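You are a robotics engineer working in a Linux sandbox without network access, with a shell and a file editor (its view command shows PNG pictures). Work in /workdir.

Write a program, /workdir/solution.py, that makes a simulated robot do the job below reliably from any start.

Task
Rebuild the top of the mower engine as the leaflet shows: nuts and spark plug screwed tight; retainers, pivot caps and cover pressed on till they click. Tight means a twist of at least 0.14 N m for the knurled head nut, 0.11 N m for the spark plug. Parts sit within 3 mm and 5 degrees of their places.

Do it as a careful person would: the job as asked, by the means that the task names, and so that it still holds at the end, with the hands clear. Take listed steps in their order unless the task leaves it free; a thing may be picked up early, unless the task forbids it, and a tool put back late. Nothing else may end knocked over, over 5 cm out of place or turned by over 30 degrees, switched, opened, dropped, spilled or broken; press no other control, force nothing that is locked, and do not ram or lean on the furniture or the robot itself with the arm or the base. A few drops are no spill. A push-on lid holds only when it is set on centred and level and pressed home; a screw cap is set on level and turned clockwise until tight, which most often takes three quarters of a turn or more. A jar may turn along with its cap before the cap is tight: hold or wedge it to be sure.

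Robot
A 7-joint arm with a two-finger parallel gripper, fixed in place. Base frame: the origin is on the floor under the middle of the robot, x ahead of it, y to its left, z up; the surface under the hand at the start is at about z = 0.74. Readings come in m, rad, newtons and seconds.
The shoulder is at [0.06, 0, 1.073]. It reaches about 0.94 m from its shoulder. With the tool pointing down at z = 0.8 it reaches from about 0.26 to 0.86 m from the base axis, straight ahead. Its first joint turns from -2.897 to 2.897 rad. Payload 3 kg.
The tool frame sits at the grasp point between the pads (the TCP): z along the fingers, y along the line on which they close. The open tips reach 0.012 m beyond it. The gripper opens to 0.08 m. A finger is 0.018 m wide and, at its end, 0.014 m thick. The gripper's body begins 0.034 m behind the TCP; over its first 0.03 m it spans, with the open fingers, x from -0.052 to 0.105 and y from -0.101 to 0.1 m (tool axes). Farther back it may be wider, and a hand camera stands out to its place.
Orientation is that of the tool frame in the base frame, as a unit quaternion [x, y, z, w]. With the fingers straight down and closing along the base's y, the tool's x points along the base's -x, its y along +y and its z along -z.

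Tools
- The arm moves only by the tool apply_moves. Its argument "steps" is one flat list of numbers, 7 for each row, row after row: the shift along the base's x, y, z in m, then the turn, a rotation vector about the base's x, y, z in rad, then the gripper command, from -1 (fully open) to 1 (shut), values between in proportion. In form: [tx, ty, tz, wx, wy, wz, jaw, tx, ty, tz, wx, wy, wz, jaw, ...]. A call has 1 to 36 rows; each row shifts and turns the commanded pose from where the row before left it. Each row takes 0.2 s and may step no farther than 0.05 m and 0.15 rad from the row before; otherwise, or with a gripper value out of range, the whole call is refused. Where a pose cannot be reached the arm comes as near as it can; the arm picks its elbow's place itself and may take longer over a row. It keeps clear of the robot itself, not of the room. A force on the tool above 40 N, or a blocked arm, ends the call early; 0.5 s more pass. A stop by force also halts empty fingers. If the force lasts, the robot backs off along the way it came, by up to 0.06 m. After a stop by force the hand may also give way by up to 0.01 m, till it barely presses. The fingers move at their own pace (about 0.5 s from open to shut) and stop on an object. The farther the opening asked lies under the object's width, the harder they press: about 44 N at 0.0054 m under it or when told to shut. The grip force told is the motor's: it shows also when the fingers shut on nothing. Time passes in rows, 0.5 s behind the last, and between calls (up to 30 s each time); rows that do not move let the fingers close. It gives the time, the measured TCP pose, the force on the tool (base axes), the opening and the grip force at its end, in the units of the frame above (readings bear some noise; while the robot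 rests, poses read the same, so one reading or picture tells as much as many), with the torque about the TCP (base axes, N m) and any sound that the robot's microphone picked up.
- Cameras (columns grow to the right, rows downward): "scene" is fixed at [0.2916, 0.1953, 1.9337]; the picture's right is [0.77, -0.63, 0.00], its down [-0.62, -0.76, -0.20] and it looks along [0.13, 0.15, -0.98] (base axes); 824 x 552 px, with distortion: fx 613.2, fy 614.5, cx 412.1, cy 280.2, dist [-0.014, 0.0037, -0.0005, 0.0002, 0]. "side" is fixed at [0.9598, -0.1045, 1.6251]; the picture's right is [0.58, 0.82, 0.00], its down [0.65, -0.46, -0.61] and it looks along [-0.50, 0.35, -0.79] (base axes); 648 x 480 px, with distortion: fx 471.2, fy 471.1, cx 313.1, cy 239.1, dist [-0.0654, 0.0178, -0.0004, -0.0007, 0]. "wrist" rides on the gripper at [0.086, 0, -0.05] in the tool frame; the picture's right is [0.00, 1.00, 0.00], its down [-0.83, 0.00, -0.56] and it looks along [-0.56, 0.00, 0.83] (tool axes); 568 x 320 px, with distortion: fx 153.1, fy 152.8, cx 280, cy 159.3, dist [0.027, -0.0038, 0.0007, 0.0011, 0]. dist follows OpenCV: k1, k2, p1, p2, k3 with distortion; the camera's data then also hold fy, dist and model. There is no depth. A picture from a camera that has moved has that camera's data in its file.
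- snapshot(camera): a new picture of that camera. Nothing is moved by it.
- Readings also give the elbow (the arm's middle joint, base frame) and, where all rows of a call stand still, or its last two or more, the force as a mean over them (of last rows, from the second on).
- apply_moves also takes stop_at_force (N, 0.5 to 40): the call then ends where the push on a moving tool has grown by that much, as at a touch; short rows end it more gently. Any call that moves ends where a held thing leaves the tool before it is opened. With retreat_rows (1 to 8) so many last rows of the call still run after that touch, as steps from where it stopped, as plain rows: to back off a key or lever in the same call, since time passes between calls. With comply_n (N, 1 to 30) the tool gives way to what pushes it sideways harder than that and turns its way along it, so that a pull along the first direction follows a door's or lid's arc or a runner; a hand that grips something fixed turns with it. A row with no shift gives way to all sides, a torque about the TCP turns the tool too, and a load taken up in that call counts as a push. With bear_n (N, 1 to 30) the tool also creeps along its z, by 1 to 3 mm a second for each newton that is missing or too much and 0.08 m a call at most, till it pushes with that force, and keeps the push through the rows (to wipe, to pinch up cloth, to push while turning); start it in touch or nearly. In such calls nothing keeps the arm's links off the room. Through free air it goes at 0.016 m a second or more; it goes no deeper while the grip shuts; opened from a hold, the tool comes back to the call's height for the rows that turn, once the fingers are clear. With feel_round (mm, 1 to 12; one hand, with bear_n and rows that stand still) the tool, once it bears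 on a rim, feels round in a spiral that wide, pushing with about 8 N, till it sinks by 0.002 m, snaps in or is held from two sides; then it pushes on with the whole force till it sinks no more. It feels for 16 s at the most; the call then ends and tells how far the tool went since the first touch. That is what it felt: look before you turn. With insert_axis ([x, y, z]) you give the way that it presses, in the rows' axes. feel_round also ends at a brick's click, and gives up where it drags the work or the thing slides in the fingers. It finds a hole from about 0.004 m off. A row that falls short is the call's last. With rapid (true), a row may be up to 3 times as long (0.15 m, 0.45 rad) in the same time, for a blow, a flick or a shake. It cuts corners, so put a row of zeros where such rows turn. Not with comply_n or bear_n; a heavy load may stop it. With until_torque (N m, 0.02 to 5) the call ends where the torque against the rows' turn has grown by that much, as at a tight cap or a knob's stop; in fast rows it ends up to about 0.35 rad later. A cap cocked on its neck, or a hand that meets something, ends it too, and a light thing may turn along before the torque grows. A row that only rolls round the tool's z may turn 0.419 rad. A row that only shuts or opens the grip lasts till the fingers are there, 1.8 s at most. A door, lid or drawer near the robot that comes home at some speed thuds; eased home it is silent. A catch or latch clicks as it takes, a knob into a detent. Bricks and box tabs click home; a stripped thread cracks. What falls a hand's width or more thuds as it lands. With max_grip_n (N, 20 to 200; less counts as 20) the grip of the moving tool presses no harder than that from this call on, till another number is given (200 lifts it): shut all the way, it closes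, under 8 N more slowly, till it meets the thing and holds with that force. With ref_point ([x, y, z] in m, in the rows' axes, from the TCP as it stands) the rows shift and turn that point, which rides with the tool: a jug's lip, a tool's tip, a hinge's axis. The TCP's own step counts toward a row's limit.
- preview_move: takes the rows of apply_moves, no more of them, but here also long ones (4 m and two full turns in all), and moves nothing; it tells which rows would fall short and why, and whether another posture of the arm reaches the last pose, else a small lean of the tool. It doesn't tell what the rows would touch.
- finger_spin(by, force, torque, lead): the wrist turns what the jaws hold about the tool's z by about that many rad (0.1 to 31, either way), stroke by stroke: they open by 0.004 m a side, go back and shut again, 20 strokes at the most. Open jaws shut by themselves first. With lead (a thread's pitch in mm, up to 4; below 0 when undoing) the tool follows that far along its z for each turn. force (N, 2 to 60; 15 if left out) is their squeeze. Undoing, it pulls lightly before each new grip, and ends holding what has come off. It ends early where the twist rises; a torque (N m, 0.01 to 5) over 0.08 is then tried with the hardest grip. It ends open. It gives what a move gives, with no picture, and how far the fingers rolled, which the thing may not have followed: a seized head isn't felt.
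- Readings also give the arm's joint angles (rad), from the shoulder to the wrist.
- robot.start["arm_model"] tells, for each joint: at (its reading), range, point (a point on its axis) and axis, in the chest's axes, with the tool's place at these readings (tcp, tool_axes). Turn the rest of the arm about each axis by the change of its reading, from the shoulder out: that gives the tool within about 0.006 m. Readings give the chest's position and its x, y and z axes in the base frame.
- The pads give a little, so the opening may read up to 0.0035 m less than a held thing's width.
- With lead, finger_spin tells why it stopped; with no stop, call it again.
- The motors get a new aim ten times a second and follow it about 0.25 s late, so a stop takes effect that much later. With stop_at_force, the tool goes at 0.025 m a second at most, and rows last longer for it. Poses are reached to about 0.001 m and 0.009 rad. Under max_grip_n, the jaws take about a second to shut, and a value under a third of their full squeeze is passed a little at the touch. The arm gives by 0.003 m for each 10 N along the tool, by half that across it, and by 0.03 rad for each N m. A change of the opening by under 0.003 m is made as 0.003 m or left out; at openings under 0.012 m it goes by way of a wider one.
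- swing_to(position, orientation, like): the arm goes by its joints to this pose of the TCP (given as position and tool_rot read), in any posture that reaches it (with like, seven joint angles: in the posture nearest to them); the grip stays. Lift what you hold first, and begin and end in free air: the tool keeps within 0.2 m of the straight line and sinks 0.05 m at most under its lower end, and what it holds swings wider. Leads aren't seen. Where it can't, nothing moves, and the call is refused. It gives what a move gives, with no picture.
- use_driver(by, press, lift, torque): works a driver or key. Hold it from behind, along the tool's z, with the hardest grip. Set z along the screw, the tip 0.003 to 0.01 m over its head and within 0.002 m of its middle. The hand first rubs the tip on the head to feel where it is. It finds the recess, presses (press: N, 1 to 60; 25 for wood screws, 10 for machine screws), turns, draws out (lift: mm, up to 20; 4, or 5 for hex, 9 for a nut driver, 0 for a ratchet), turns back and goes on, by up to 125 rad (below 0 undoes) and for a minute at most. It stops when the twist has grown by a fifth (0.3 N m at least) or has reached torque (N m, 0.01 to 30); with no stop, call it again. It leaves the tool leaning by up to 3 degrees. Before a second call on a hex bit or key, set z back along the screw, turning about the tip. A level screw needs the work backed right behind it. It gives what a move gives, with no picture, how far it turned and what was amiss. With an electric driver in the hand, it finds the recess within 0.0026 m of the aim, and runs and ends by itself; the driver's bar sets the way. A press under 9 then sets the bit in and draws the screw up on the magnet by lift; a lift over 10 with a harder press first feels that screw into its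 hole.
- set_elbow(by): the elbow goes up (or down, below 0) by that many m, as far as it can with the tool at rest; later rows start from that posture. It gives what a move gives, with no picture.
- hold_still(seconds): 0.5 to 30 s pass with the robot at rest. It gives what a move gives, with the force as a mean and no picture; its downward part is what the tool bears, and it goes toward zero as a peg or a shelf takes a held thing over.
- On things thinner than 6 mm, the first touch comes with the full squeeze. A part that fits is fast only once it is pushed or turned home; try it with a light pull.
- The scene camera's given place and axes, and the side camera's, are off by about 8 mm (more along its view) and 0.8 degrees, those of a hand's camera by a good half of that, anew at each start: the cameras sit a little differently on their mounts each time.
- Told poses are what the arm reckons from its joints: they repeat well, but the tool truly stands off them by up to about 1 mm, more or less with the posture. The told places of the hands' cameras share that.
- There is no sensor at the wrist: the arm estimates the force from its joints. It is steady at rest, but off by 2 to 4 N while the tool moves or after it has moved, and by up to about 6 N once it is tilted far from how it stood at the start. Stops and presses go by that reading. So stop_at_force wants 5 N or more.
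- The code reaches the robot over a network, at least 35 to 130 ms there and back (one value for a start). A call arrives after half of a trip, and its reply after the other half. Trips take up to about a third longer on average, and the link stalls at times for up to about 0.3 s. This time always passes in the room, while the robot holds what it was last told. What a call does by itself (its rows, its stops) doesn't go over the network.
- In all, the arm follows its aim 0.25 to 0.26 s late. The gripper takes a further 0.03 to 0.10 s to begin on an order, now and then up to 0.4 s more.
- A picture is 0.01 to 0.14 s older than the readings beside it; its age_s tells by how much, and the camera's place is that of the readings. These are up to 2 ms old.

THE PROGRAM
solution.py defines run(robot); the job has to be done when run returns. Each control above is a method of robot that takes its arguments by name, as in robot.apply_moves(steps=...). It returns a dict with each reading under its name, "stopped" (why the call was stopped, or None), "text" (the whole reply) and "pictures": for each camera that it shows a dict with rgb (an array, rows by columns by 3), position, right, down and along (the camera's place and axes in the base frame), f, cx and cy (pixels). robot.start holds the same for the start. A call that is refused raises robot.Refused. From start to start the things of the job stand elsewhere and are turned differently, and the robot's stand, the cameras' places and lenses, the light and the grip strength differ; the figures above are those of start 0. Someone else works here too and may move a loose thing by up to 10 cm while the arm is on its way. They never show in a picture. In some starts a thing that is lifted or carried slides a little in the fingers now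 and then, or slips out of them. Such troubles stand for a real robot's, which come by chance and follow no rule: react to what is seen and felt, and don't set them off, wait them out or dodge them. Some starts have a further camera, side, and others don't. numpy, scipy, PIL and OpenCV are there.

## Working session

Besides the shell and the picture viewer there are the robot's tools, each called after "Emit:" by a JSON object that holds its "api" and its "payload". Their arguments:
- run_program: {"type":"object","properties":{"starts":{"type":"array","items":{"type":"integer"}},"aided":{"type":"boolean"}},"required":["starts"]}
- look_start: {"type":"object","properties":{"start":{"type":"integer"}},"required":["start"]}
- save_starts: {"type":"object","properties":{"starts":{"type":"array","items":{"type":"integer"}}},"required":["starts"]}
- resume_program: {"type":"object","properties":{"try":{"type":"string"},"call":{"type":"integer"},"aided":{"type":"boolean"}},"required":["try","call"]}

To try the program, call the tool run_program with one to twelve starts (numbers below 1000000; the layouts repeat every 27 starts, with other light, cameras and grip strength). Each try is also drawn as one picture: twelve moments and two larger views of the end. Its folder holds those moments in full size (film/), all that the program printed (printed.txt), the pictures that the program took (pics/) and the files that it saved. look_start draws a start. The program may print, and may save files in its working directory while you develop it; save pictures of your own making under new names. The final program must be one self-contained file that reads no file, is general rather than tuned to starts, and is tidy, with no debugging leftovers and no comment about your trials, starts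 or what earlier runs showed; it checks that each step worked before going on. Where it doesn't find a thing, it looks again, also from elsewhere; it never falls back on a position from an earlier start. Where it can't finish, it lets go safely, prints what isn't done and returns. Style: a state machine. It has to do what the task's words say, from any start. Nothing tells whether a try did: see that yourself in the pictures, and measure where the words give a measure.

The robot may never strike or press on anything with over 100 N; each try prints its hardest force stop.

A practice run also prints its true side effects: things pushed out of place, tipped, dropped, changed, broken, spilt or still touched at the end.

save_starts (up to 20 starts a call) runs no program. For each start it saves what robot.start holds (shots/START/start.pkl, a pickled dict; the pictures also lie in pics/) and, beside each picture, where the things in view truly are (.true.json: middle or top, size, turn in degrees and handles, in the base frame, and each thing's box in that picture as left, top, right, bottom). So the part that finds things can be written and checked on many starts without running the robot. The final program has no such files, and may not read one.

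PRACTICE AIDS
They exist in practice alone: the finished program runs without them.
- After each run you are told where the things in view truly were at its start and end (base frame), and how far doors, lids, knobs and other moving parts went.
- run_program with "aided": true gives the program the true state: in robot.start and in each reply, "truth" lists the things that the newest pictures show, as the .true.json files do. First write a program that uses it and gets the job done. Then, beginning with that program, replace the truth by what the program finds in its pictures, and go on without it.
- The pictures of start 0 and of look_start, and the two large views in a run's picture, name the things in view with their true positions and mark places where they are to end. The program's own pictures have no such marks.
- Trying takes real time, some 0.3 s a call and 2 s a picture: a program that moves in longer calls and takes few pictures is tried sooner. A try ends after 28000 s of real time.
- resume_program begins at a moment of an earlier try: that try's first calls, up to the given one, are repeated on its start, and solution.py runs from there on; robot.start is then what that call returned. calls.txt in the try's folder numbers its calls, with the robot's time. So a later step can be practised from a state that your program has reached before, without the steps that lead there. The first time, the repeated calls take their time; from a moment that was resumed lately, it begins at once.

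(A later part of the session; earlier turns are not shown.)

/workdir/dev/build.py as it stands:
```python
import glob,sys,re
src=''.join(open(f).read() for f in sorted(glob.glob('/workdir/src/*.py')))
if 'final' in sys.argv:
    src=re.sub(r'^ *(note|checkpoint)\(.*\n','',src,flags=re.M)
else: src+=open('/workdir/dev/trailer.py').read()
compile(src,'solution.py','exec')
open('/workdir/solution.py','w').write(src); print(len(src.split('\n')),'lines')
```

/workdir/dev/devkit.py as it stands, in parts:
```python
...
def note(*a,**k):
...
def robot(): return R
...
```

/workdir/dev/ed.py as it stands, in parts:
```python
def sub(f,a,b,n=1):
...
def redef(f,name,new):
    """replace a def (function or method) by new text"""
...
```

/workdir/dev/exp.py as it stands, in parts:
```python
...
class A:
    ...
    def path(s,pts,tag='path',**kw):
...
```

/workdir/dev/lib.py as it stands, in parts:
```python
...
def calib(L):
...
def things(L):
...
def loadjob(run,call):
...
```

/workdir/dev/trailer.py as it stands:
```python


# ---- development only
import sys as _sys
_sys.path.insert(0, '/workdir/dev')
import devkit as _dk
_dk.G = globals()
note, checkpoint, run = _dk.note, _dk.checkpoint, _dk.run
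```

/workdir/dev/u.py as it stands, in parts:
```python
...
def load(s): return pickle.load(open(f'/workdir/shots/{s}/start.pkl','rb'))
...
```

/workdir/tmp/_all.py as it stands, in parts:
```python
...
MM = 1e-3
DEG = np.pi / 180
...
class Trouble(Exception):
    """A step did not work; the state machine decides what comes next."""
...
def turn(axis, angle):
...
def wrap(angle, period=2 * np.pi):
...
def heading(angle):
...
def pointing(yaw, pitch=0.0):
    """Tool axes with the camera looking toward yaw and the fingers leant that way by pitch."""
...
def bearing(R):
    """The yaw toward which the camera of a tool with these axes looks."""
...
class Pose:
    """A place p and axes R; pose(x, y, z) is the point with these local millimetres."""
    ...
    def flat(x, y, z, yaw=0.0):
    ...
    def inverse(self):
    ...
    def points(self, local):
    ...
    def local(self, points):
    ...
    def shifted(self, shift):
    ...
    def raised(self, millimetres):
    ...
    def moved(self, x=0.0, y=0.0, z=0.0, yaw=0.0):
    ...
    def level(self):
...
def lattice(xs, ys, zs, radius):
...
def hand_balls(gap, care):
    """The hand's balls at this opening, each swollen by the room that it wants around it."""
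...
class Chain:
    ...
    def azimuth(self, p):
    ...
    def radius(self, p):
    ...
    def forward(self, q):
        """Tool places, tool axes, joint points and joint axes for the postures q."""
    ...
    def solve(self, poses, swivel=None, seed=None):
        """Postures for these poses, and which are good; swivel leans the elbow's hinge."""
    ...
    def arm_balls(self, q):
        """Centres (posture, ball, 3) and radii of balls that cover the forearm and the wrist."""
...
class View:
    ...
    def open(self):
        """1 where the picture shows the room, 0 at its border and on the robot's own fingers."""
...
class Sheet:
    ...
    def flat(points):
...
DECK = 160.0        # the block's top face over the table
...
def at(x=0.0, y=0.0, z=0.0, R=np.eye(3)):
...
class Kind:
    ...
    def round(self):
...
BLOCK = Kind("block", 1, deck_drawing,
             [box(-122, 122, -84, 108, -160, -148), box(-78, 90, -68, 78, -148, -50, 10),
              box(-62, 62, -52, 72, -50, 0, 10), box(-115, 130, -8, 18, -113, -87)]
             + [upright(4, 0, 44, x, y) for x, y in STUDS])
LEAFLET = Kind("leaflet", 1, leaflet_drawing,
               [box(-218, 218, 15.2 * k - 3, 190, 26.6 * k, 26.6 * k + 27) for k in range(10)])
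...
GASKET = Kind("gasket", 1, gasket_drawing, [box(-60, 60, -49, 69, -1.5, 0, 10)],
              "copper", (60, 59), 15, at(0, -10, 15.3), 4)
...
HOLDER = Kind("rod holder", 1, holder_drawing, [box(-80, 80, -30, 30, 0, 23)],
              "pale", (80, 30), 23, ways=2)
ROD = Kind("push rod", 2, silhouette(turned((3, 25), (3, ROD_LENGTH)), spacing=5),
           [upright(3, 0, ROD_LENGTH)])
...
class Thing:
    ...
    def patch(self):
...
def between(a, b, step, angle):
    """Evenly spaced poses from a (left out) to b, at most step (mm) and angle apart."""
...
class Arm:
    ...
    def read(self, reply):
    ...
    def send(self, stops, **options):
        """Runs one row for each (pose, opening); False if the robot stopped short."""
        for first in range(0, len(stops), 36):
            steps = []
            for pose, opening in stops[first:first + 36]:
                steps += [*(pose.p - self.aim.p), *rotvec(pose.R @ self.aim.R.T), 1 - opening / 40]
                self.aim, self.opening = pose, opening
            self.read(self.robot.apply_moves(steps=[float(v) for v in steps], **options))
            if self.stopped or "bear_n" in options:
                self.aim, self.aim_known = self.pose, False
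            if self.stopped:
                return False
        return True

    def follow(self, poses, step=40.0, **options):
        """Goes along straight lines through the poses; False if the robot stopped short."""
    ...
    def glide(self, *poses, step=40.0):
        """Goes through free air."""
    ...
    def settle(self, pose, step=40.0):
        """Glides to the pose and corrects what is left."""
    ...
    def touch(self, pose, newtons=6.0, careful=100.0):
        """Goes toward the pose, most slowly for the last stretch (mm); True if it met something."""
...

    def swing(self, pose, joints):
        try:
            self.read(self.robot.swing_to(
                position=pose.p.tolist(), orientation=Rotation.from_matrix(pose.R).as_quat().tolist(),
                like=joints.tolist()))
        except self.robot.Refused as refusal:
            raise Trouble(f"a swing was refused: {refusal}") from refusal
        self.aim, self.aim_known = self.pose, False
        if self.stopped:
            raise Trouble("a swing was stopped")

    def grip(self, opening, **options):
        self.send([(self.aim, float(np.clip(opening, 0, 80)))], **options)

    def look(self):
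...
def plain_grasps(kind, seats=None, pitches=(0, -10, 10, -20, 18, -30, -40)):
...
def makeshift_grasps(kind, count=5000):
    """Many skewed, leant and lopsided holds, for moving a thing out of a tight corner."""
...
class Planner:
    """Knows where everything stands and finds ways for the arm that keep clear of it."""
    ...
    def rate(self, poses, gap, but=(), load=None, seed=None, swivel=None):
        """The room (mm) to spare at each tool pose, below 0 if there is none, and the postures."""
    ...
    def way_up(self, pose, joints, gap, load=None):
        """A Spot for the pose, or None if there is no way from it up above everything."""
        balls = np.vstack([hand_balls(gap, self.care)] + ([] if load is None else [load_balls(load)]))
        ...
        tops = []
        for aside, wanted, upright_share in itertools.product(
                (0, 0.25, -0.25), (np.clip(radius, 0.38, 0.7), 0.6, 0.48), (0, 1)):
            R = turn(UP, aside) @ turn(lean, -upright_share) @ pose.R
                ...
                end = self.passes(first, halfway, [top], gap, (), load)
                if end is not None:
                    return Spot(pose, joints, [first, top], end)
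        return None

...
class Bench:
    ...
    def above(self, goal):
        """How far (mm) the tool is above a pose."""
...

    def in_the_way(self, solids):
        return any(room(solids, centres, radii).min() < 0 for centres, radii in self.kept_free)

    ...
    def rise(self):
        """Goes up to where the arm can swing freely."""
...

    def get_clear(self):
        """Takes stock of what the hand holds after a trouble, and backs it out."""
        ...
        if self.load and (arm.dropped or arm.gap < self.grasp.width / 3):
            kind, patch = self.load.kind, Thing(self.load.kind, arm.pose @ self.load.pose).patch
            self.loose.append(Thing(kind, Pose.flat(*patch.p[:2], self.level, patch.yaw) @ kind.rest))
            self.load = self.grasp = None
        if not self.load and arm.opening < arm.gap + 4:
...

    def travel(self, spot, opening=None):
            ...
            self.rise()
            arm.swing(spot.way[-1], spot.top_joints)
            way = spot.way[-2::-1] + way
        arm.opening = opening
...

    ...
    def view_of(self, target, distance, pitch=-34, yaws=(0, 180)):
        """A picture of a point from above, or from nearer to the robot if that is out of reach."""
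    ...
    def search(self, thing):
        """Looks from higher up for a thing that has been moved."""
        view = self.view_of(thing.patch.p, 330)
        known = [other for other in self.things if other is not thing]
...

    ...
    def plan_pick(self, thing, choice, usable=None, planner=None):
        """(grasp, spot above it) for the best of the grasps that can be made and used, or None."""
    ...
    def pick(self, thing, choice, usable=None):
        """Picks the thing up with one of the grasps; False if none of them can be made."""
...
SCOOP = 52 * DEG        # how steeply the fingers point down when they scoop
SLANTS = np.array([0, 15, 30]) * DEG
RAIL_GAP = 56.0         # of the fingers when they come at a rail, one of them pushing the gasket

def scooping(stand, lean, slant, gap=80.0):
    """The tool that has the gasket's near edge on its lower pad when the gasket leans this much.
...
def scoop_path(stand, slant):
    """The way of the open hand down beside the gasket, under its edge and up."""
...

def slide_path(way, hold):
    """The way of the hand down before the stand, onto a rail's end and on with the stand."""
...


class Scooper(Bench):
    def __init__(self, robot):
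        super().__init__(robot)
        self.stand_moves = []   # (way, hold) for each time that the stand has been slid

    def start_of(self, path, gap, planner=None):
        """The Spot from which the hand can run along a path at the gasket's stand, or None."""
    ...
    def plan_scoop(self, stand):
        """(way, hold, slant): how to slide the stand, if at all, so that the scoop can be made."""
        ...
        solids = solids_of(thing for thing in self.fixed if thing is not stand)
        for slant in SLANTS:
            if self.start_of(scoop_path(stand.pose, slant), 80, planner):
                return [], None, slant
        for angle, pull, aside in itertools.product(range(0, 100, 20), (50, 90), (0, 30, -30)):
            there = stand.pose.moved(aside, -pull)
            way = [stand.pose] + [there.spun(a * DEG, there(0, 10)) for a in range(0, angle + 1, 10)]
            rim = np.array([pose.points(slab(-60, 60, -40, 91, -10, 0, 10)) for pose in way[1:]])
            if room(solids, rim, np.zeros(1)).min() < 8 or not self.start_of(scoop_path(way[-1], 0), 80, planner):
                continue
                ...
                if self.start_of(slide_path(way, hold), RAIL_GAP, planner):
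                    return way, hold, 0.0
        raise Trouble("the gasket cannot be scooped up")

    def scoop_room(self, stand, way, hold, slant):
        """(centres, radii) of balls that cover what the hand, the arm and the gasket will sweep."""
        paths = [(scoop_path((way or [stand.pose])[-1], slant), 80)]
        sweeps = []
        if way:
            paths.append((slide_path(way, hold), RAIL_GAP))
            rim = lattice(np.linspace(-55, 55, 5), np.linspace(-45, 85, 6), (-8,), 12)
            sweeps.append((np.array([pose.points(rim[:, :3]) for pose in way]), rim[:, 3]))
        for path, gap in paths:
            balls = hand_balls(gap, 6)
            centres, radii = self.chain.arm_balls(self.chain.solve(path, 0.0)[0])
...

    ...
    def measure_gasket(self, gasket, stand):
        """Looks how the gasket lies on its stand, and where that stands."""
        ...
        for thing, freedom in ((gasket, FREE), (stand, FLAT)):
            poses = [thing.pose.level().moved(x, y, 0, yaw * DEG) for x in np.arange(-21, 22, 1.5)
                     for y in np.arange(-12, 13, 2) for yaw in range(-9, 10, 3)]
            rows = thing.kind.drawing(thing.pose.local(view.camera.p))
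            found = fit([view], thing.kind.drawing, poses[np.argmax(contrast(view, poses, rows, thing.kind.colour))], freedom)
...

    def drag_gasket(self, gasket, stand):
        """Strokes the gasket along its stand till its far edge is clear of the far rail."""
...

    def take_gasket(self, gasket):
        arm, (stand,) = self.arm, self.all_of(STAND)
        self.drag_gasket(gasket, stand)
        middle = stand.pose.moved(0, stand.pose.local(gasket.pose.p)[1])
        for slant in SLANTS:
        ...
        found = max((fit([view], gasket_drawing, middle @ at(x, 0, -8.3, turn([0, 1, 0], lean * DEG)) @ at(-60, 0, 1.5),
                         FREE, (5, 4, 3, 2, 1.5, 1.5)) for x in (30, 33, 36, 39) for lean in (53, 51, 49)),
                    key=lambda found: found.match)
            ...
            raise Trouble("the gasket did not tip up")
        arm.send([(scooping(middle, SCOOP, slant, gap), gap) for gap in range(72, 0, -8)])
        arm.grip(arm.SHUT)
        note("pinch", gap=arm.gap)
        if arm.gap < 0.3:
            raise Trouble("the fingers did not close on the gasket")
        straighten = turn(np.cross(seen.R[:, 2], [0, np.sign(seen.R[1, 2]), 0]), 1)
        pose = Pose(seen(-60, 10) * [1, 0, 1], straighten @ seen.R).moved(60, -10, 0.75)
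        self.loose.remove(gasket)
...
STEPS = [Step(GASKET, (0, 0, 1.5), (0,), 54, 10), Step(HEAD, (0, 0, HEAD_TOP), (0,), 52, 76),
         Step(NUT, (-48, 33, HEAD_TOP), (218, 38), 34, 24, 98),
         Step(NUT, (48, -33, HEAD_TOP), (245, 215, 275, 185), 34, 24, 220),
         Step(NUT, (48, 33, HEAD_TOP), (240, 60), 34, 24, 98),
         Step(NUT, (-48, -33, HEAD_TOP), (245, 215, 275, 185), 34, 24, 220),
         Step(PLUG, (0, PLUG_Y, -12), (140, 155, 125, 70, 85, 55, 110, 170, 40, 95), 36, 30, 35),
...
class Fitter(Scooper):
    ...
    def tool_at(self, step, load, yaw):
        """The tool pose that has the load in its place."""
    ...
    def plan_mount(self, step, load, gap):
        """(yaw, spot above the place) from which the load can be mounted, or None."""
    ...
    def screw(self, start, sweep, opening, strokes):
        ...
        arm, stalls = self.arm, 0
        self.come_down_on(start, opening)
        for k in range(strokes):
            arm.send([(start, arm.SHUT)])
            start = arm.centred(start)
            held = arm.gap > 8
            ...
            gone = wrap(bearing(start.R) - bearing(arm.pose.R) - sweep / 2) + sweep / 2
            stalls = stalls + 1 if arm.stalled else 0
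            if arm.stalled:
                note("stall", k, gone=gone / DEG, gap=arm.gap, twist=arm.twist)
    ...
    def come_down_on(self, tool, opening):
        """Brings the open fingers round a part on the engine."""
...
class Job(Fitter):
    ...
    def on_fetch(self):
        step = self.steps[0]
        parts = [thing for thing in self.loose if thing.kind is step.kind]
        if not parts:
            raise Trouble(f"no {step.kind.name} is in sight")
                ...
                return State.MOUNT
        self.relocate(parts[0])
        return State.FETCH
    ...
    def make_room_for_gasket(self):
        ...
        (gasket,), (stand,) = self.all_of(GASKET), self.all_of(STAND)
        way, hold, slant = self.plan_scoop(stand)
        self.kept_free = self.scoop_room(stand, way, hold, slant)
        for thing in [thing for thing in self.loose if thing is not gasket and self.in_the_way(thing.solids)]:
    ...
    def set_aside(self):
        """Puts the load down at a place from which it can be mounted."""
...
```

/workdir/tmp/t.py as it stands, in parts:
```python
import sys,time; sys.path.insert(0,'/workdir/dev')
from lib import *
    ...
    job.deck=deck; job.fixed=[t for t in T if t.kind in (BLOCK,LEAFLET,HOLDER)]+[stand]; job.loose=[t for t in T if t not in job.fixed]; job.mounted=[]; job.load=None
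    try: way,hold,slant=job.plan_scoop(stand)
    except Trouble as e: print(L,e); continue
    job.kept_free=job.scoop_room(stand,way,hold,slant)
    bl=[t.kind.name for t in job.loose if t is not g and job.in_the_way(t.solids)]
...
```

```bash
cd /workdir; cat > tmp/e.py <<'E'
import sys; sys.path.insert(0,'/workdir/dev')
from ed import *
# swings
redef('g','swing','''
    def swing(self, pose, joints):
        """Goes to the pose by the joints; False if the robot finds no way."""
        try:
            self.read(self.robot.swing_to(
                position=pose.p.tolist(), orientation=Rotation.from_matrix(pose.R).as_quat().tolist(),
                like=joints.tolist()))
        except self.robot.Refused:
            return False
        self.aim, self.aim_known = self.pose, False
        if self.stopped:
            raise Trouble("a swing was stopped")
        return True
''')
sub('i','''            arm.swing(spot.way[-1], spot.top_joints)
''','''            self.swing(spot.way[-1], spot.top_joints)
''')
sub('i','''    def get_clear(self):''','''    def swing(self, top, joints, splits=2):
        """Swings to a pose above everything; in stages if the robot finds no way at one go."""
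        arm = self.arm
        if arm.swing(top, joints):
            return
        note("swing refused", a=arm.joints, b=joints)
        if not splits:
            raise Trouble("the arm finds no way to swing")
        middle = (arm.joints + joints)[None] / 2
        p, R, _, _ = self.chain.forward(middle)
        height = max(p[0, 2], top.p[2], arm.pose.p[2]) + 40 * MM
        stage = Pose(np.r_[self.chain.shoulder[:2], height] + 0.6 * heading(self.chain.azimuth(p[0])),
                     pointing(bearing(R[0])))
        self.swing(stage, self.chain.solve([stage], 0.0)[0][0], splits - 1)
        self.swing(top, joints, splits - 1)

    def get_clear(self):''')
sub('h','''(np.clip(radius, 0.38, 0.7), 0.6, 0.48), (0, 1)):''','''(np.clip(radius, 0.38, 0.7), 0.62, 0.48), (0, 1)):''')
sub('h','''                if end is not None:
                    return Spot''','''                if end is not None and abs(end[2]) < max(1.4, abs(joints[2]) + 0.2):
                    return Spot''')
sub('g','''            self.read(self.robot.apply_moves(steps=[float(v) for v in steps], **options))
''','''            try:
                self.read(self.robot.apply_moves(steps=[float(v) for v in steps], **options))
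            except self.robot.Refused as refusal:
                self.aim, self.aim_known = self.pose, False
                raise Trouble(f"a move was refused ({refusal})") from refusal
''')
# screwing
sub('j','(245, 215, 275, 185), 34, 24, 220)','(220, 190, 250, 160, 280), 34, 24, 165)',0)
sub('j','''        self.come_down_on(start, opening)
        for k in range(strokes):
            arm.send([(start, arm.SHUT)])
''','''        self.come_down_on(start, opening)
        for k in range(strokes):
            arm.grip(arm.SHUT)
''')
sub('j','''            stalls = stalls + 1 if arm.stalled else 0
''','''            stalls = stalls + 1 if arm.stalled and (gone < 45 * DEG or not stalls) else 0
''')
# gasket
redef('ik','drag_gasket','''
    def shift_gasket(self, gasket, stand):
        """Works the gasket along its stand till its far edge is just clear of the far rail."""
        for _ in range(8):
            if self.measure_gasket(gasket, stand):
                left = np.array([CLEAR, 0, 0]) - stand.pose.local(gasket.pose.p) * [1, 1, 0]
                note("offset", left=left, yaw=wrap(gasket.pose.yaw - stand.pose.yaw) / DEG)
                if left[0] > 3:
                    self.push_gasket(gasket, stand, left)
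                elif left[0] < -3 or abs(left[1]) > 7:
                    self.drag_gasket(gasket, stand, left)
                else:
                    return
        raise Trouble("the gasket does not slide on its stand")

    def drag_gasket(self, gasket, stand, left):
        """Strokes the gasket with the finger tips; it follows them part of the way."""
        arm, stroke = self.arm, stand.pose.R @ (1.5 * left * min(1, 33 / np.linalg.norm(left))) * MM
        for yaw in (90, 60, 120, 30, 150, 0, 180):
            end = Pose(stand.pose(-30, 10, 12), pointing(stand.pose.yaw + yaw * DEG))
            start = end.shifted(-stroke)
            spot = self.start_of([start.raised(30), start, end], arm.SHUT)
            if spot:
                break
        else:
            raise Trouble("the gasket is out of reach")
        self.travel(spot, arm.SHUT)
        arm.settle(start.raised(9))
        if not arm.touch(start.raised(-4), 5):
            raise Trouble("the fingers did not find the gasket")
        note("gasket touch", above=self.above(end))
        arm.follow([arm.aim.raised(-0.8), end.raised(self.above(end) - 0.8)], 3)
        gasket.pose = gasket.pose.shifted(0.7 * stroke)
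        arm.glide(arm.aim.raised(15))

    def push_gasket(self, gasket, stand, left):
        """Pushes the gasket back by its near edge with the side of a finger."""
        arm = self.arm
        end = Pose(stand.pose(CLEAR - 60 - 14.5, 10 - left[1], -2), pointing(stand.pose.yaw + 90 * DEG))
        start = end.shifted(stand.pose.R @ [-left[0] - 8, 0, 0] * MM)
        spot = self.start_of([start.raised(40), start, end], arm.SHUT)
        if spot is None:
            raise Trouble("the gasket is out of reach")
        self.travel(spot, arm.SHUT)
        arm.settle(start.raised(8))
        if arm.touch(start, 6):
            start = start.raised(self.above(start) + 0.5)
        arm.glide(start, end.raised(self.above(end) * bool(arm.stopped)), step=4)
        gasket.pose = gasket.pose.shifted(stand.pose.R @ [left[0], 0, 0] * MM)
        arm.glide(arm.aim.shifted(stand.pose.R @ [-5, 0, 0] * MM), start.raised(40))
''')
sub('ik','''        if arm.touch(start, 6):
            start = start.raised(self.above(start) + 0.5)
        arm.glide(start, end.raised(self.above(end) * bool(arm.stopped)), step=4)
''','''        if arm.touch(start, 6):
            end = end.raised(self.above(end) + 0.5)
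        arm.glide(end, step=4)
''')
sub('ik','RAIL_GAP = 56.0 ','CLEAR = -34.5           # the shift on its stand at which the gasket can be tipped up\nRAIL_GAP = 56.0 ')
sub('ik','        self.drag_gasket(gasket, stand)\n        middle','        self.shift_gasket(gasket, stand)\n        middle')
sub('ik','''            poses = [thing.pose.level().moved(x, y, 0, yaw * DEG) for x in np.arange(-21, 22, 1.5)
                     for y in np.arange(-12, 13, 2) for yaw in range(-9, 10, 3)]
''','''            level = Pose.flat(*thing.pose.p[:2], stand.pose.p[2], thing.pose.yaw)
            poses = [level.moved(x, y, 0, yaw * DEG) for x in np.arange(-21, 22, 1.5)
                     for y in np.arange(-12, 13, 2) for yaw in range(-9, 10, 3)]
''')
sub('ik','''        arm.send([(scooping(middle, SCOOP, slant, gap), gap) for gap in range(72, 0, -8)])
''','''        deeper = np.clip(seen(-60, 10)[2] + 2 * MM, 0, 14 * MM) * np.array([0, 0, 1])
        arm.send([(scooping(middle, SCOOP, slant, gap) @ Pose(deeper), gap) for gap in range(72, 0, -8)])
''')
sub('ik','pose = Pose(seen(-60, 10) * [1, 0, 1], straighten','pose = Pose(seen(-60, 10) * [1, 0, 1] - deeper, straighten')
sub('ik','for x in (30, 33, 36, 39) for lean in (53, 51, 49))','for x, lean in ((30, 53), (33, 52), (36, 51), (39, 49), (42, 48), (46, 47)))')
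sub('ik','if arm.gap < 0.3:','if arm.gap < 0.15:')
sub('ik','SLANTS = np.array([0, 15, 30]) * DEG','SLANTS = np.array([0, 15]) * DEG')
sub('i','''            kind, patch = self.load.kind, Thing(self.load.kind, arm.pose @ self.load.pose).patch
            self.loose.append(Thing(kind, Pose.flat(*patch.p[:2], self.level, patch.yaw) @ kind.rest))
''','''            kind, patch = self.load.kind, Thing(self.load.kind, arm.pose @ self.load.pose).patch
            self.loose.append(Thing(kind, Pose.flat(*patch.p[:2], self.level, patch.yaw) @ kind.rest))
''')
# relocation
redef('k','relocate','''
    def relocate(self, thing, waiting=()):
        """Moves a thing to a place from which it can be mounted, and first what is in its way."""
        note("relocate", thing.kind.name, at=self.deck.local(thing.pose.p))
        choice = plain_grasps(thing.kind)
        if not self.pick(thing, choice):
            self.search(thing)
            choice += makeshift_grasps(thing.kind)
            for self.care in (6.0, 2.5):
                if self.pick(thing, choice) or (self.clear_way(thing, choice, waiting) and self.pick(thing, choice)):
                    break
            else:
                raise Trouble(f"the {thing.kind.name} cannot be reached")
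        self.rise()
        self.care = 6.0
        self.set_aside()

    def clear_way(self, thing, choice, waiting):
        """Moves the loose things that keep the hand from a thing; False if that does not help."""
        others = [other for other in self.loose if other.kind is not ROD and other not in (thing, *waiting)]
        planner = Planner(self.chain, self.level, [one for one in self.things if one not in others], self.care)
        plan = self.plan_pick(thing, choice, planner=planner)
        if plan is None:
            return False
        grasp, spot = plan
        kept_free, care = self.kept_free, self.care
        self.kept_free = kept_free + self.sweep(between(spot.pose, thing.pose @ grasp.tool, 12, 0.1), grasp.opening)
        for other in [other for other in others if self.in_the_way(other.solids)]:
            self.relocate(other, (thing, *waiting))
        self.kept_free, self.care = kept_free, care
        return True
''')
redef('ik','scoop_room','''
    def scoop_room(self, stand, way, hold, slant):
        """(centres, radii) of balls that cover what the hand, the arm and the gasket will sweep."""
        sweeps = self.sweep(scoop_path((way or [stand.pose])[-1], slant), 80)
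        if way:
            rim = lattice(np.linspace(-55, 55, 5), np.linspace(-45, 85, 6), (-8,), 12)
            sweeps += [(np.array([pose.points(rim[:, :3]) for pose in way]), rim[:, 3]),
                       *self.sweep(slide_path(way, hold), RAIL_GAP)]
        return sweeps
''')
sub('i','''    def in_the_way(self''','''    def sweep(self, path, gap):
        """(centres, radii) of balls that cover the hand and the arm along a path, and some more."""
        balls = hand_balls(gap, 6)
        centres, radii = self.chain.arm_balls(self.chain.solve(path, 0.0)[0])
        return [(np.array([pose.points(balls[:, :3]) for pose in path]), balls[:, 3] + 4), (centres, radii + 14)]

    def in_the_way(self''')
sub('i','view = self.view_of(thing.patch.p, 330)','view = self.view_of(thing.patch.p, 290)')
sub('k','''        step = self.steps[0]
        self.get_clear()
''','''        step, self.care = self.steps[0], 6.0
        self.get_clear()
''')
E
python tmp/e.py; python dev/build.py; python tmp/t.py 2>&1 | cut -c1-200
```

```text
2292 lines
0 slant 15  ['cover'] mount True [-6.] [ 1.2  0.6 -0.   1.8 -1.4  1.7  0.9] 0.2s
1 slant 0 (array([ 30., -90.,   0.]), 0, array([-35., -38.,   1.])) ['head', 'cover'] mount True [-6.] [ 0.8  0.9 -0.   1.4 -1.   2.2  0.9] 0.5s
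2 slant 0 (array([  0., -90.,   0.]), 0, array([-35., -38.,   1.])) ['head', 'cover'] mount True [-6.] [ 0.4  0.9 -0.   1.4 -1.3  1.9  0.8] 0.4s
3 slant 0  [] mount True [-6.] [ 1.3  0.8 -0.   1.5 -1.2  1.9  0.8] 0.1s
4 slant 0 (array([  0., -50.,   0.]), 0, array([-35., -38.,   1.])) ['head', 'rocker'] mount True [-6.] [ 1.4  0.6 -0.   1.9 -1.1  1.9  1. ] 0.2s
5 slant 0  ['cover'] mount True [-6.] [ 0.3  0.8 -0.   1.6 -1.4  1.8  0.8] 0.2s
6 slant 0  ['rocker'] mount True [-6.] [ 1.3  0.6 -0.   2.  -1.1  1.9  1. ] 0.3s
7 slant 0 (array([ -0., -90.,   0.]), 0, array([-35., -38.,   1.])) ['head'] mount True [-6.] [ 1.5  0.8 -0.   1.6 -1.   2.1  0.9] 0.8s
8 slant 0 (array([ 39., -45.,   0.]), 60, array([-35., -40.,   0.])) ['head', 'cover', 'rocker'] mount False None None 2.0s
9 slant 0  [] mount True [-6.] [ 0.5  0.4 -0.   2.2 -1.1  1.8  1.1] 0.1s
10 slant 0  [] mount True [-6.] [-0.1  0.2 -0.   2.6 -1.7  1.5  1.2] 0.1s
11 slant 0  [] mount True [-6.] [ 1.1  0.8 -0.   1.5 -1.3  1.8  0.8] 0.1s
12 slant 0 (array([ 30., -90.,   0.]), 0, array([-35., -38.,   1.])) ['head', 'cover'] mount True [-6.] [ 0.4  0.8 -0.   1.5 -1.3  1.8  0.8] 0.5s
13 slant 0 (array([  3., -49.,   0.]), 20, array([-35., -38.,   1.])) ['head', 'rocker'] mount True [-6.] [ 1.4  1.  -0.   1.2 -1.2  2.1  0.7] 0.8s
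14 slant 0 (array([ -0., -50.,   0.]), 0, array([-35., -38.,   1.])) ['head', 'rocker'] mount True [-6.] [ 1.3  0.8 -0.   1.5 -1.2  1.9  0.8] 0.3s
15 slant 0  [] mount True [-6.] [ 1.4  0.6 -0.   1.9 -1.1  1.9  1. ] 0.1s
16 slant 15  ['rocker'] mount True [-6.] [ 1.4  0.7 -0.   1.8 -1.3  1.8  0.9] 0.1s
17 slant 0  ['cover'] mount True [-6.] [ 1.3  0.8 -0.   1.5 -1.2  1.9  0.8] 0.1s
18 slant 0 (array([  0., -50.,   0.]), 0, array([-35., -38.,   1.])) ['rocker'] mount True [-6.] [ 0.3  0.6 -0.   1.8 -1.3  1.8  0.9] 0.2s
19 slant 0  [] mount True [-6.] [-0.3  0.5 -0.   2.  -1.2  1.8  1. ] 0.1s
20 slant 0  ['rocker'] mount True [-6.] [ 1.2  0.5 -0.   2.1 -1.2  1.8  1. ] 0.1s
21 slant 0  ['rocker'] mount True [-6.] [ 1.2  0.6 -0.   1.9 -1.3  1.8  1. ] 0.1s
22 slant 0  ['head'] mount True [-6.] [ 1.5  0.8 -0.   1.6 -1.   2.1  0.9] 0.1s
23 slant 15  [] mount True [-6.] [ 1.4  0.7 -0.   1.8 -1.3  1.8  0.9] 0.2s
24 slant 0  [] mount True [-6.] [ 1.4  0.8 -0.   1.6 -1.1  2.   0.9] 0.1s
25 slant 0 (array([  3., -89.,   0.]), 20, array([-35., -38.,   1.])) ['head'] mount True [-6.] [ 1.   0.9 -0.   1.3 -0.8  2.3  1. ] 0.7s
26 slant 0  ['rocker'] mount True [-6.] [ 1.2  0.8 -0.   1.6 -1.2  1.9  0.9] 0.1s
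```

```bash
cd /workdir; cat > tmp/t2.py <<'E'
import sys,time; sys.path.insert(0,'/workdir/dev')
from lib import *
job=loadjob('049_start5',105)
print(job.chain.low,job.chain.high)
for L in (8,4,25):
    deck,m=calib(L); T=things(L); job.level=deck(z=-DECK)[2]; job.chain.effort=0
    job.deck=deck; job.fixed=[t for t in T if t.kind in (BLOCK,LEAFLET,HOLDER)]; job.loose=[]; job.mounted=[]; job.load=None
    print(L,deck.p,deck.yaw/DEG,(job.chain.azimuth(deck.p)-deck.yaw)/DEG,job.chain.radius(deck.p))
    for slant in (-15,0,15,30):
        tool=scooping(at(),SCOOP,slant*DEG,0); gp=at(30,0,-8.3,turn([0,1,0],SCOOP))@at(-59,0,.75); load=Thing(GASKET,tool.inverse()@gp)
        top=job.tool_at(STEPS[0],load,0).raised(54)
        for sw in (0,.45,-.45):
            q,good=job.chain.solve([top],sw); s,_=job.planner.rate([top,top.raised(-38)],1.5,(),None,swivel=sw)
            print('  ',slant,sw,good,q.round(2),s.round(0),job.planner.rate([top],1.5,(),load,swivel=sw)[0].round(0),bool(job.planner.way_up(top,q[0],1.5,load)))
E
python tmp/t2.py
```

```text
[-2.86234 -1.72788 -2.86234  0.10472 -2.86234 -0.57596 -3.64774] [2.86234 1.72788 2.86234 3.03687 2.86234 3.12414 2.07694]
8 [0.43667931 0.40042784 0.89982889] -90.11318249723882 136.87959795486302 0.5499174489518468
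   -15 0 [False] [[ 1.03  1.28 -0.    0.6  -0.46  2.74  1.14]] [-99. -99.] [-99.] False
   -15 0.45 [False] [[ 0.86  1.28  0.44  0.6  -0.52  2.87  1.53]] [-99. -99.] [-99.] False
   -15 -0.45 [False] [[ 1.19  1.33 -0.44  0.6  -0.29  2.66  0.84]] [-99. -99.] [-99.] False
   0 0 [False] [[ 1.13  1.31  0.    0.6  -0.89  2.59  0.76]] [-99. -99.] [-99.] False
   0 0.45 [False] [[ 0.98  1.34  0.46  0.6  -1.29  2.72  0.82]] [-99. -99.] [-99.] False
   0 -0.45 [False] [[ 1.28  1.36 -0.46  0.6  -0.56  2.49  0.61]] [-99. -99.] [-99.] False
   15 0 [ True] [[ 1.17  1.15 -0.    0.92 -1.01  2.34  0.73]] [ 4. -6.] [4.] True
   15 0.45 [ True] [[ 0.94  1.21  0.5   0.89 -1.39  2.52  0.8 ]] [ 4. -6.] [4.] True
   15 -0.45 [ True] [[ 1.43  1.2  -0.5   0.97 -0.66  2.18  0.6 ]] [ 4. -6.] [4.] True
   30 0 [ True] [[ 1.21  0.93 -0.    1.33 -1.09  2.08  0.81]] [-2. -6.] [-2.] True
   30 0.45 [ True] [[ 0.85  1.02  0.56  1.3  -1.44  2.34  0.89]] [-2. -6.] [-2.] True
   30 -0.45 [ True] [[ 1.59  1.01 -0.56  1.36 -0.75  1.86  0.67]] [-2. -6.] [-2.] True
4 [0.37904789 0.37926409 0.90092147] -44.94807860441781 94.89322795116179 0.4957850000191505
   -15 0 [ True] [[ 1.34  0.74 -0.    1.63 -0.92  2.1   0.99]] [ 4. -6.] [4.] True
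   -15 0.45 [ True] [[ 0.85  0.87  0.63  1.59 -1.18  2.38  1.14]] [ 4. -6.] [4.] True
   -15 -0.45 [ True] [[ 1.85  0.86 -0.64  1.68 -0.64  1.86  0.78]] [ 4. -6.] [4.] True
   0 0 [ True] [[ 1.38  0.62 -0.    1.86 -1.08  1.92  1.  ]] [ 9. -6.] [6.] True
   0 0.45 [ True] [[ 0.79  0.77  0.7   1.83 -1.35  2.25  1.11]] [ 9. -6.] [6.] True
   0 -0.45 [ True] [[ 2.    0.76 -0.71  1.9  -0.79  1.63  0.82]] [ 9. -6.] [6.] True
   15 0 [ True] [[ 1.41  0.5  -0.    2.07 -1.26  1.76  1.03]] [ 4. -6.] [4.] True
   15 0.45 [ True] [[ 0.69  0.68  0.8   2.06 -1.53  2.13  1.09]] [ 4. -6.] [4.] True
   15 -0.45 [ True] [[ 2.14  0.68 -0.8   2.11 -0.97  1.42  0.9 ]] [ 4. -6.] [4.] True
   30 0 [ True] [[ 1.41  0.39 -0.    2.27 -1.48  1.62  1.09]] [-2. -6.] [-2.] True
   30 0.45 [ True] [[ 0.54  0.6   0.91  2.27 -1.75  2.01  1.07]] [-2. -6.] [-2.] True
   30 -0.45 [ True] [[ 2.28  0.6  -0.92  2.28 -1.21  1.23  1.01]] [-2. -6.] [-2.] True
25 [0.43617663 0.29972189 0.89984668] -90.08853502354388 128.65577682071407 0.48111993487016774
   -15 0 [ True] [[ 0.97  1.1  -0.    0.97 -0.64  2.54  1.02]] [ 4. -6.] [4.] True
   -15 0.45 [ True] [[ 0.71  1.18  0.51  0.91 -0.9   2.69  1.22]] [ 4. -6.] [4.] True
   -15 -0.45 [ True] [[ 1.25  1.16 -0.51  1.02 -0.38  2.42  0.79]] [ 4. -6.] [4.] True
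   0 0 [ True] [[ 1.03  0.94 -0.    1.28 -0.78  2.33  0.98]] [ 8. -6.] [6.] True
   0 0.45 [ True] [[ 0.68  1.03  0.55  1.23 -1.05  2.54  1.16]] [ 8. -6.] [6.] True
   0 -0.45 [ True] [[ 1.41  1.02 -0.56  1.32 -0.51  2.16  0.76]] [ 8. -6.] [6.] True
   15 0 [ True] [[ 1.09  0.8  -0.    1.55 -0.92  2.13  0.96]] [ 4. -6.] [4.] True
   15 0.45 [ True] [[ 0.64  0.91  0.61  1.51 -1.2   2.4   1.11]] [ 4. -6.] [4.] True
   15 -0.45 [ True] [[ 1.57  0.9  -0.61  1.59 -0.63  1.9   0.76]] [ 4. -6.] [4.] True
   30 0 [ True] [[ 1.13  0.66 -0.    1.79 -1.08  1.95  0.98]] [-2. -6.] [-2.] True
   30 0.45 [ True] [[ 0.58  0.8   0.68  1.76 -1.36  2.26  1.08]] [-2. -6.] [-2.] True
   30 -0.45 [ True] [[ 1.71  0.8  -0.68  1.83 -0.78  1.66  0.8 ]] [-2. -6.] [-2.] True
```

```bash
cd /workdir; cat > tmp/e.py <<'E'
import sys; sys.path.insert(0,'/workdir/dev')
from ed import *
sub('ik','''        self.stand_moves = []   # (way''','''        self.slants = SLANTS    # those from which the gasket can be mounted
        self.stand_moves = []   # (way''')
sub('ik','''        for slant in SLANTS:
            if self.start_of(scoop_path(stand.pose''','''        for slant in self.slants:
            if self.start_of(scoop_path(stand.pose''')
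sub('ik','''        for angle, pull, aside in itertools.product(range(0, 100, 20), (50, 90), (0, 30, -30)):
''','''        for slant, angle, pull, aside in itertools.product(self.slants, range(0, 100, 20), (50, 90), (0, 30, -30)):
''')
sub('ik','scoop_path(way[-1], 0), 80','scoop_path(way[-1], slant), 80')
sub('ik','return way, hold, 0.0','return way, hold, slant')
sub('ik','''        for slant in SLANTS:
            path''','''        for slant in self.slants:
            path''')
sub('ik','''def slide_path(''','''def scooped(slant):
    """The gasket as it comes to lie in the hand."""
    leaning = at(30, 0, -8.3, turn([0, 1, 0], SCOOP)) @ at(-59, 0, 0.75)
    return Thing(GASKET, scooping(at(), SCOOP, slant, 0).inverse() @ leaning)


def slide_path(''')
sub('k','''        way, hold, slant = self.plan_scoop(stand)
''','''        self.slants = [slant for slant in SLANTS if self.plan_mount(STEPS[0], scooped(slant), 1.5)]
        way, hold, slant = self.plan_scoop(stand)
''')
s=open('/workdir/tmp/t.py').read().replace('    try: way,','    job.slants=[s for s in SLANTS if job.plan_mount(STEPS[0],scooped(s),1.5)]\n    try: way,')
open('/workdir/tmp/t.py','w').write(s)
E
python tmp/e.py; python dev/build.py; python tmp/t.py 2>&1 | cut -c1-200 | grep -v "slant 0  "
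```

```text
2300 lines
0 slant 15  ['cover'] mount True [-6.] [ 1.2  0.6 -0.   1.8 -1.4  1.7  0.9] 0.5s
1 slant 0 (array([ 30., -90.,   0.]), 0, array([-35., -38.,   1.])) ['head', 'cover'] mount True [-6.] [ 0.8  0.9 -0.   1.4 -1.   2.2  0.9] 0.6s
2 slant 0 (array([  0., -90.,   0.]), 0, array([-35., -38.,   1.])) ['head', 'cover'] mount True [-6.] [ 0.4  0.9 -0.   1.4 -1.3  1.9  0.8] 0.5s
4 slant 0 (array([  0., -50.,   0.]), 0, array([-35., -38.,   1.])) ['head', 'rocker'] mount True [-6.] [ 1.4  0.6 -0.   1.9 -1.1  1.9  1. ] 0.4s
7 slant 0 (array([ -0., -90.,   0.]), 0, array([-35., -38.,   1.])) ['head'] mount True [-6.] [ 1.5  0.8 -0.   1.6 -1.   2.1  0.9] 0.5s
8 slant 15 (array([ 39., -45.,   0.]), 60, array([-35., -40.,   0.])) ['head', 'cover', 'rocker'] mount True [-6.] [ 1.2  1.1 -0.   0.9 -1.   2.3  0.7] 1.9s
12 slant 0 (array([ 30., -90.,   0.]), 0, array([-35., -38.,   1.])) ['head', 'cover'] mount True [-6.] [ 0.4  0.8 -0.   1.5 -1.3  1.8  0.8] 1.0s
13 slant 0 (array([  3., -49.,   0.]), 20, array([-35., -38.,   1.])) ['head', 'rocker'] mount True [-6.] [ 1.4  1.  -0.   1.2 -1.2  2.1  0.7] 1.1s
14 slant 0 (array([ -0., -50.,   0.]), 0, array([-35., -38.,   1.])) ['head', 'rocker'] mount True [-6.] [ 1.3  0.8 -0.   1.5 -1.2  1.9  0.8] 0.5s
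16 slant 15  ['rocker'] mount True [-6.] [ 1.4  0.7 -0.   1.8 -1.3  1.8  0.9] 0.6s
18 slant 0 (array([  0., -50.,   0.]), 0, array([-35., -38.,   1.])) ['rocker'] mount True [-6.] [ 0.3  0.6 -0.   1.8 -1.3  1.8  0.9] 0.6s
23 slant 15  [] mount True [-6.] [ 1.4  0.7 -0.   1.8 -1.3  1.8  0.9] 0.5s
25 slant 0 (array([  3., -89.,   0.]), 20, array([-35., -38.,   1.])) ['head'] mount True [-6.] [ 1.   0.9 -0.   1.3 -0.8  2.3  1. ] 1.6s
```

Emit:
{"api": "run_program", "payload": {"starts": [3,0,5,6], "aided": true}}

```text
start 3: the program ran to its end; ended at 1854 s after 1025 calls; force stops 0; side effects: none; picture: runs/050_start3/film.png
truly, at the start (base frame, m): copper head gasket middle [0.325, 0.631, 0.755], turned -38.0 degrees; cylinder head middle [0.169, 0.53, 0.78], turned 110.0 degrees; push rod middle [0.677, 0.316, 0.808], turned -46.0 degrees; valve spring middle [0.6, 0.103, 0.75], turned 57.0 degrees; rocker arm middle [0.244, 0.834, 0.745], turned 172.0 degrees; push rod middle [0.712, 0.277, 0.808], turned -46.0 degrees; valve spring middle [0.673, 0.481, 0.75], turned -108.0 degrees; rocker arm middle [0.407, 0.706, 0.745], turned 1.0 degrees; knurled head nut middle [0.539, 0.266, 0.749], turned -26.0 degrees; knurled head nut middle [0.514, 0.223, 0.749], turned 132.0 degrees; knurled head nut middle [0.703, -0.018, 0.749], turned 86.0 degrees; knurled head nut middle [0.553, 0.21, 0.749], turned 41.0 degrees; spark plug middle [0.45, 0.205, 0.75], turned -124.0 degrees; spring retainer middle [0.557, 0.576, 0.744], turned 118.0 degrees; spring retainer middle [0.755, 0.442, 0.744], turned 97.0 degrees; red pivot cap middle [0.589, 0.148, 0.748], turned 51.0 degrees
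truly, at the end (base frame, m): copper head gasket middle [0.457, 0.458, 0.901], turned -45.0 degrees; cylinder head middle [0.457, 0.458, 0.942], turned -45.0 degrees; push rod middle [0.677, 0.316, 0.808], turned -46.0 degrees; valve spring middle [0.462, 0.44, 0.945], turned 57.0 degrees; rocker arm middle [0.244, 0.834, 0.745], turned 172.0 degrees; push rod middle [0.712, 0.277, 0.808], turned -46.0 degrees; valve spring middle [0.438, 0.462, 0.945], turned -30.0 degrees; rocker arm middle [0.407, 0.706, 0.745], turned 1.0 degrees; knurled head nut middle [0.44, 0.508, 0.944], turned 39.0 degrees; knurled head nut middle [0.393, 0.461, 0.944], turned -75.0 degrees; knurled head nut middle [0.508, 0.44, 0.944], turned -105.0 degrees; knurled head nut middle [0.461, 0.393, 0.944], turned -165.0 degrees; spark plug middle [0.426, 0.427, 0.958], turned -174.0 degrees; spring retainer middle [0.462, 0.44, 0.96], turned -72.0 degrees; spring retainer middle [0.755, 0.442, 0.744], turned 97.0 degrees; red pivot cap middle [0.589, 0.148, 0.748], turned 51.0 degrees
Trouble: the retainer keeps moving.
Trouble: the retainer keeps moving.
Trouble: the retainer keeps moving.
Trouble: the retainer keeps moving.
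Trouble: the retainer keeps moving.
Trouble: the retainer keeps moving.
Not done: retainer, push rod, push rod, rocker, rocker, pivot cap, pivot cap, cover.

start 0: the program crashed; ended at 176 s after 92 calls; force stops 0; side effects: eng gasket is still touched; picture: runs/050_start0/film.png
truly, at the start (base frame, m): copper head gasket middle [0.352, 0.639, 0.755], turned -45.0 degrees; cylinder head middle [0.282, 0.479, 0.78], turned 61.0 degrees; push rod middle [0.792, 0.309, 0.808], turned -55.0 degrees; valve spring middle [0.792, 0.112, 0.75], turned -63.0 degrees; rocker arm middle [0.493, 0.662, 0.745], turned -95.0 degrees; push rod middle [0.821, 0.265, 0.808], turned -55.0 degrees; valve spring middle [0.622, 0.263, 0.75], turned -72.0 degrees; rocker arm middle [0.112, 0.561, 0.745], turned -97.0 degrees; knurled head nut middle [0.645, 0.06, 0.749], turned 83.0 degrees; knurled head nut middle [0.571, 0.204, 0.749], turned 74.0 degrees; knurled head nut middle [0.703, 0.12, 0.749], turned -41.0 degrees; knurled head nut middle [0.389, 0.279, 0.749], turned 146.0 degrees; spark plug middle [0.472, 0.281, 0.75], turned -160.0 degrees; spring retainer middle [0.594, 0.497, 0.744], turned -80.0 degrees; spring retainer middle [0.773, 0.195, 0.744], turned 91.0 degrees; red pivot cap middle [0.69, 0.368, 0.748], turned 101.0 degrees
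truly, at the end (base frame, m): copper head gasket middle [0.348, 0.636, 0.874], turned -40.0 degrees; cylinder head middle [0.282, 0.479, 0.78], turned 61.0 degrees; push rod middle [0.792, 0.309, 0.808], turned -55.0 degrees; valve spring middle [0.792, 0.112, 0.75], turned -63.0 degrees; rocker arm middle [0.493, 0.662, 0.745], turned -95.0 degrees; push rod middle [0.821, 0.265, 0.808], turned -55.0 degrees; valve spring middle [0.622, 0.263, 0.75], turned -72.0 degrees; rocker arm middle [0.112, 0.561, 0.745], turned -97.0 degrees; knurled head nut middle [0.645, 0.06, 0.749], turned 83.0 degrees; knurled head nut middle [0.571, 0.204, 0.749], turned 74.0 degrees; knurled head nut middle [0.703, 0.12, 0.749], turned -41.0 degrees; knurled head nut middle [0.389, 0.279, 0.749], turned 146.0 degrees; spark plug middle [0.472, 0.281, 0.75], turned -160.0 degrees; spring retainer middle [0.594, 0.497, 0.744], turned -80.0 degrees; spring retainer middle [0.773, 0.195, 0.744], turned 91.0 degrees; red pivot cap middle [0.69, 0.368, 0.748], turned 101.0 degrees
Trouble: the gasket cannot be brought to its place.
Traceback (most recent call last):
  File "/workdir/dev/devkit.py", line 78, in run
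    job.run()
    ~~~~~~~^^
  File "solution.py", line 2155, in run
    self.state = getattr(self, "on_" + self.state.name.lower())()
                 ~~~~~~~~~~~~~~~~~~~~~~~~~~~~~~~~~~~~~~~~~~~~~~^^
  File "solution.py", line 2214, in on_recover
    self.set_aside()
    ~~~~~~~~~~~~~~^^
  File "solution.py", line 2286, in set_aside
    holds = list(filter(self.usable(step), mounting_grasps(kind)))
                                           ~~~~~~~~~~~~~~~^^^^^^
  File "solution.py", line 1103, in mounting_grasps
    return plain_grasps(kind, [replace(SEATS[kind][0], ys=SEATS[kind][0].ys[:1])], (0,))
                                       ~~~~~^^^^^^
KeyError: Kind(name='gasket', count=1, drawing=<function gasket_drawing at 0x7f501aa85940>, boxes=[((-50, -39, -1.5), (50, 59, 0), 10)], colour='copper', half=(60, 59), level=15, rest=<<run_path>.Pose object at 0x7f501b298640>, ways=4)

start 5: the program ran to its end; ended at 529 s after 209 calls; force stops 0; side effects: none; picture: runs/050_start5/film.png
truly, at the start (base frame, m): copper head gasket middle [0.745, 0.125, 0.755], turned -90.0 degrees; cylinder head middle [0.587, 0.19, 0.78], turned -56.0 degrees; push rod middle [0.719, -0.414, 0.808], turned -95.0 degrees; valve spring middle [0.552, -0.259, 0.75], turned -64.0 degrees; rocker arm middle [0.577, 0.053, 0.745], turned 72.0 degrees; push rod middle [0.713, -0.466, 0.808], turned -95.0 degrees; valve spring middle [0.505, -0.244, 0.75], turned -97.0 degrees; rocker arm middle [0.556, 0.324, 0.745], turned 80.0 degrees; knurled head nut middle [0.595, -0.253, 0.749], turned 114.0 degrees; knurled head nut middle [0.645, -0.385, 0.749], turned -179.0 degrees; knurled head nut middle [0.531, -0.337, 0.749], turned 115.0 degrees; knurled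 head nut middle [0.531, -0.55, 0.749], turned 135.0 degrees; spark plug middle [0.59, -0.073, 0.75], turned 178.0 degrees; spring retainer middle [0.628, -0.49, 0.744], turned -158.0 degrees; spring retainer middle [0.807, -0.279, 0.744], turned -19.0 degrees; red pivot cap middle [0.821, -0.207, 0.748], turned -1.0 degrees
truly, at the end (base frame, m): copper head gasket middle [0.697, -0.099, 0.901], turned -90.0 degrees; cylinder head middle [0.587, 0.19, 0.78], turned -56.0 degrees; push rod middle [0.719, -0.414, 0.808], turned -95.0 degrees; valve spring middle [0.552, -0.259, 0.75], turned -64.0 degrees; rocker arm middle [0.577, 0.053, 0.745], turned 72.0 degrees; push rod middle [0.713, -0.466, 0.808], turned -95.0 degrees; valve spring middle [0.505, -0.244, 0.75], turned -97.0 degrees; rocker arm middle [0.556, 0.324, 0.745], turned 80.0 degrees; knurled head nut middle [0.595, -0.253, 0.749], turned 114.0 degrees; knurled head nut middle [0.645, -0.385, 0.749], turned -179.0 degrees; knurled head nut middle [0.531, -0.337, 0.749], turned 115.0 degrees; knurled head nut middle [0.531, -0.55, 0.749], turned 135.0 degrees; spark plug middle [0.59, -0.073, 0.75], turned 178.0 degrees; spring retainer middle [0.628, -0.49, 0.744], turned -158.0 degrees; spring retainer middle [0.807, -0.279, 0.744], turned -19.0 degrees; red pivot cap middle [0.821, -0.207, 0.748], turned -1.0 degrees
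Trouble: the spark plug cannot be reached.
Trouble: the spark plug cannot be reached.
Trouble: the spark plug cannot be reached.
Trouble: the spark plug cannot be reached.
Trouble: the spark plug cannot be reached.
Trouble: the spark plug cannot be reached.
Not done: head, nut, nut, nut, nut, spark plug, spring, spring, retainer, retainer, push rod, push rod, rocker, rocker, pivot cap, pivot cap, cover.

start 6: the program ran to its end; ended at 1740 s after 990 calls; force stops 0; side effects: none; picture: runs/050_start6/film.png
truly, at the start (base frame, m): copper head gasket middle [0.329, 0.614, 0.755], turned -34.0 degrees; cylinder head middle [0.197, 0.425, 0.78], turned -32.0 degrees; push rod middle [0.647, 0.196, 0.808], turned -44.0 degrees; valve spring middle [0.435, 0.099, 0.75], turned -81.0 degrees; rocker arm middle [0.155, 0.689, 0.745], turned -90.0 degrees; push rod middle [0.684, 0.158, 0.808], turned -44.0 degrees; valve spring middle [0.548, 0.044, 0.75], turned 44.0 degrees; rocker arm middle [0.277, 0.733, 0.745], turned 162.0 degrees; knurled head nut middle [0.502, 0.188, 0.749], turned 104.0 degrees; knurled head nut middle [0.406, 0.135, 0.749], turned 35.0 degrees; knurled head nut middle [0.722, 0.443, 0.749], turned -24.0 degrees; knurled head nut middle [0.369, 0.223, 0.749], turned -122.0 degrees; spark plug middle [0.72, -0.004, 0.75], turned 170.0 degrees; spring retainer middle [0.606, -0.013, 0.744], turned -123.0 degrees; spring retainer middle [0.765, 0.109, 0.744], turned 137.0 degrees; red pivot cap middle [0.575, 0.384, 0.748], turned -142.0 degrees
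truly, at the end (base frame, m): copper head gasket middle [0.422, 0.352, 0.901], turned -45.0 degrees; cylinder head middle [0.423, 0.352, 0.942], turned -45.0 degrees; push rod middle [0.466, 0.371, 0.903], turned -44.0 degrees; valve spring middle [0.404, 0.355, 0.945], turned 10.0 degrees; rocker arm middle [0.423, 0.375, 0.971], turned 137.0 degrees; push rod middle [0.442, 0.394, 0.903], turned -44.0 degrees; valve spring middle [0.428, 0.333, 0.945], turned 45.0 degrees; rocker arm middle [0.447, 0.352, 0.971], turned -43.0 degrees; knurled head nut middle [0.426, 0.287, 0.944], turned 140.0 degrees; knurled head nut middle [0.472, 0.334, 0.944], turned 115.0 degrees; knurled head nut middle [0.404, 0.402, 0.944], turned 178.0 degrees; knurled head nut middle [0.358, 0.355, 0.944], turned 33.0 degrees; spark plug middle [0.392, 0.32, 0.958], turned -174.0 degrees; spring retainer middle [0.427, 0.333, 0.96], turned -113.0 degrees; spring retainer middle [0.405, 0.356, 0.96], turned -132.0 degrees; red pivot cap middle [0.424, 0.375, 0.978], turned 3.0 degrees
Trouble: the push rod does not go into its hole.
Trouble: the push rod does not go into its hole.
Trouble: the fingers did not close on the pivot cap as they should.
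The engine's top is rebuilt.
```

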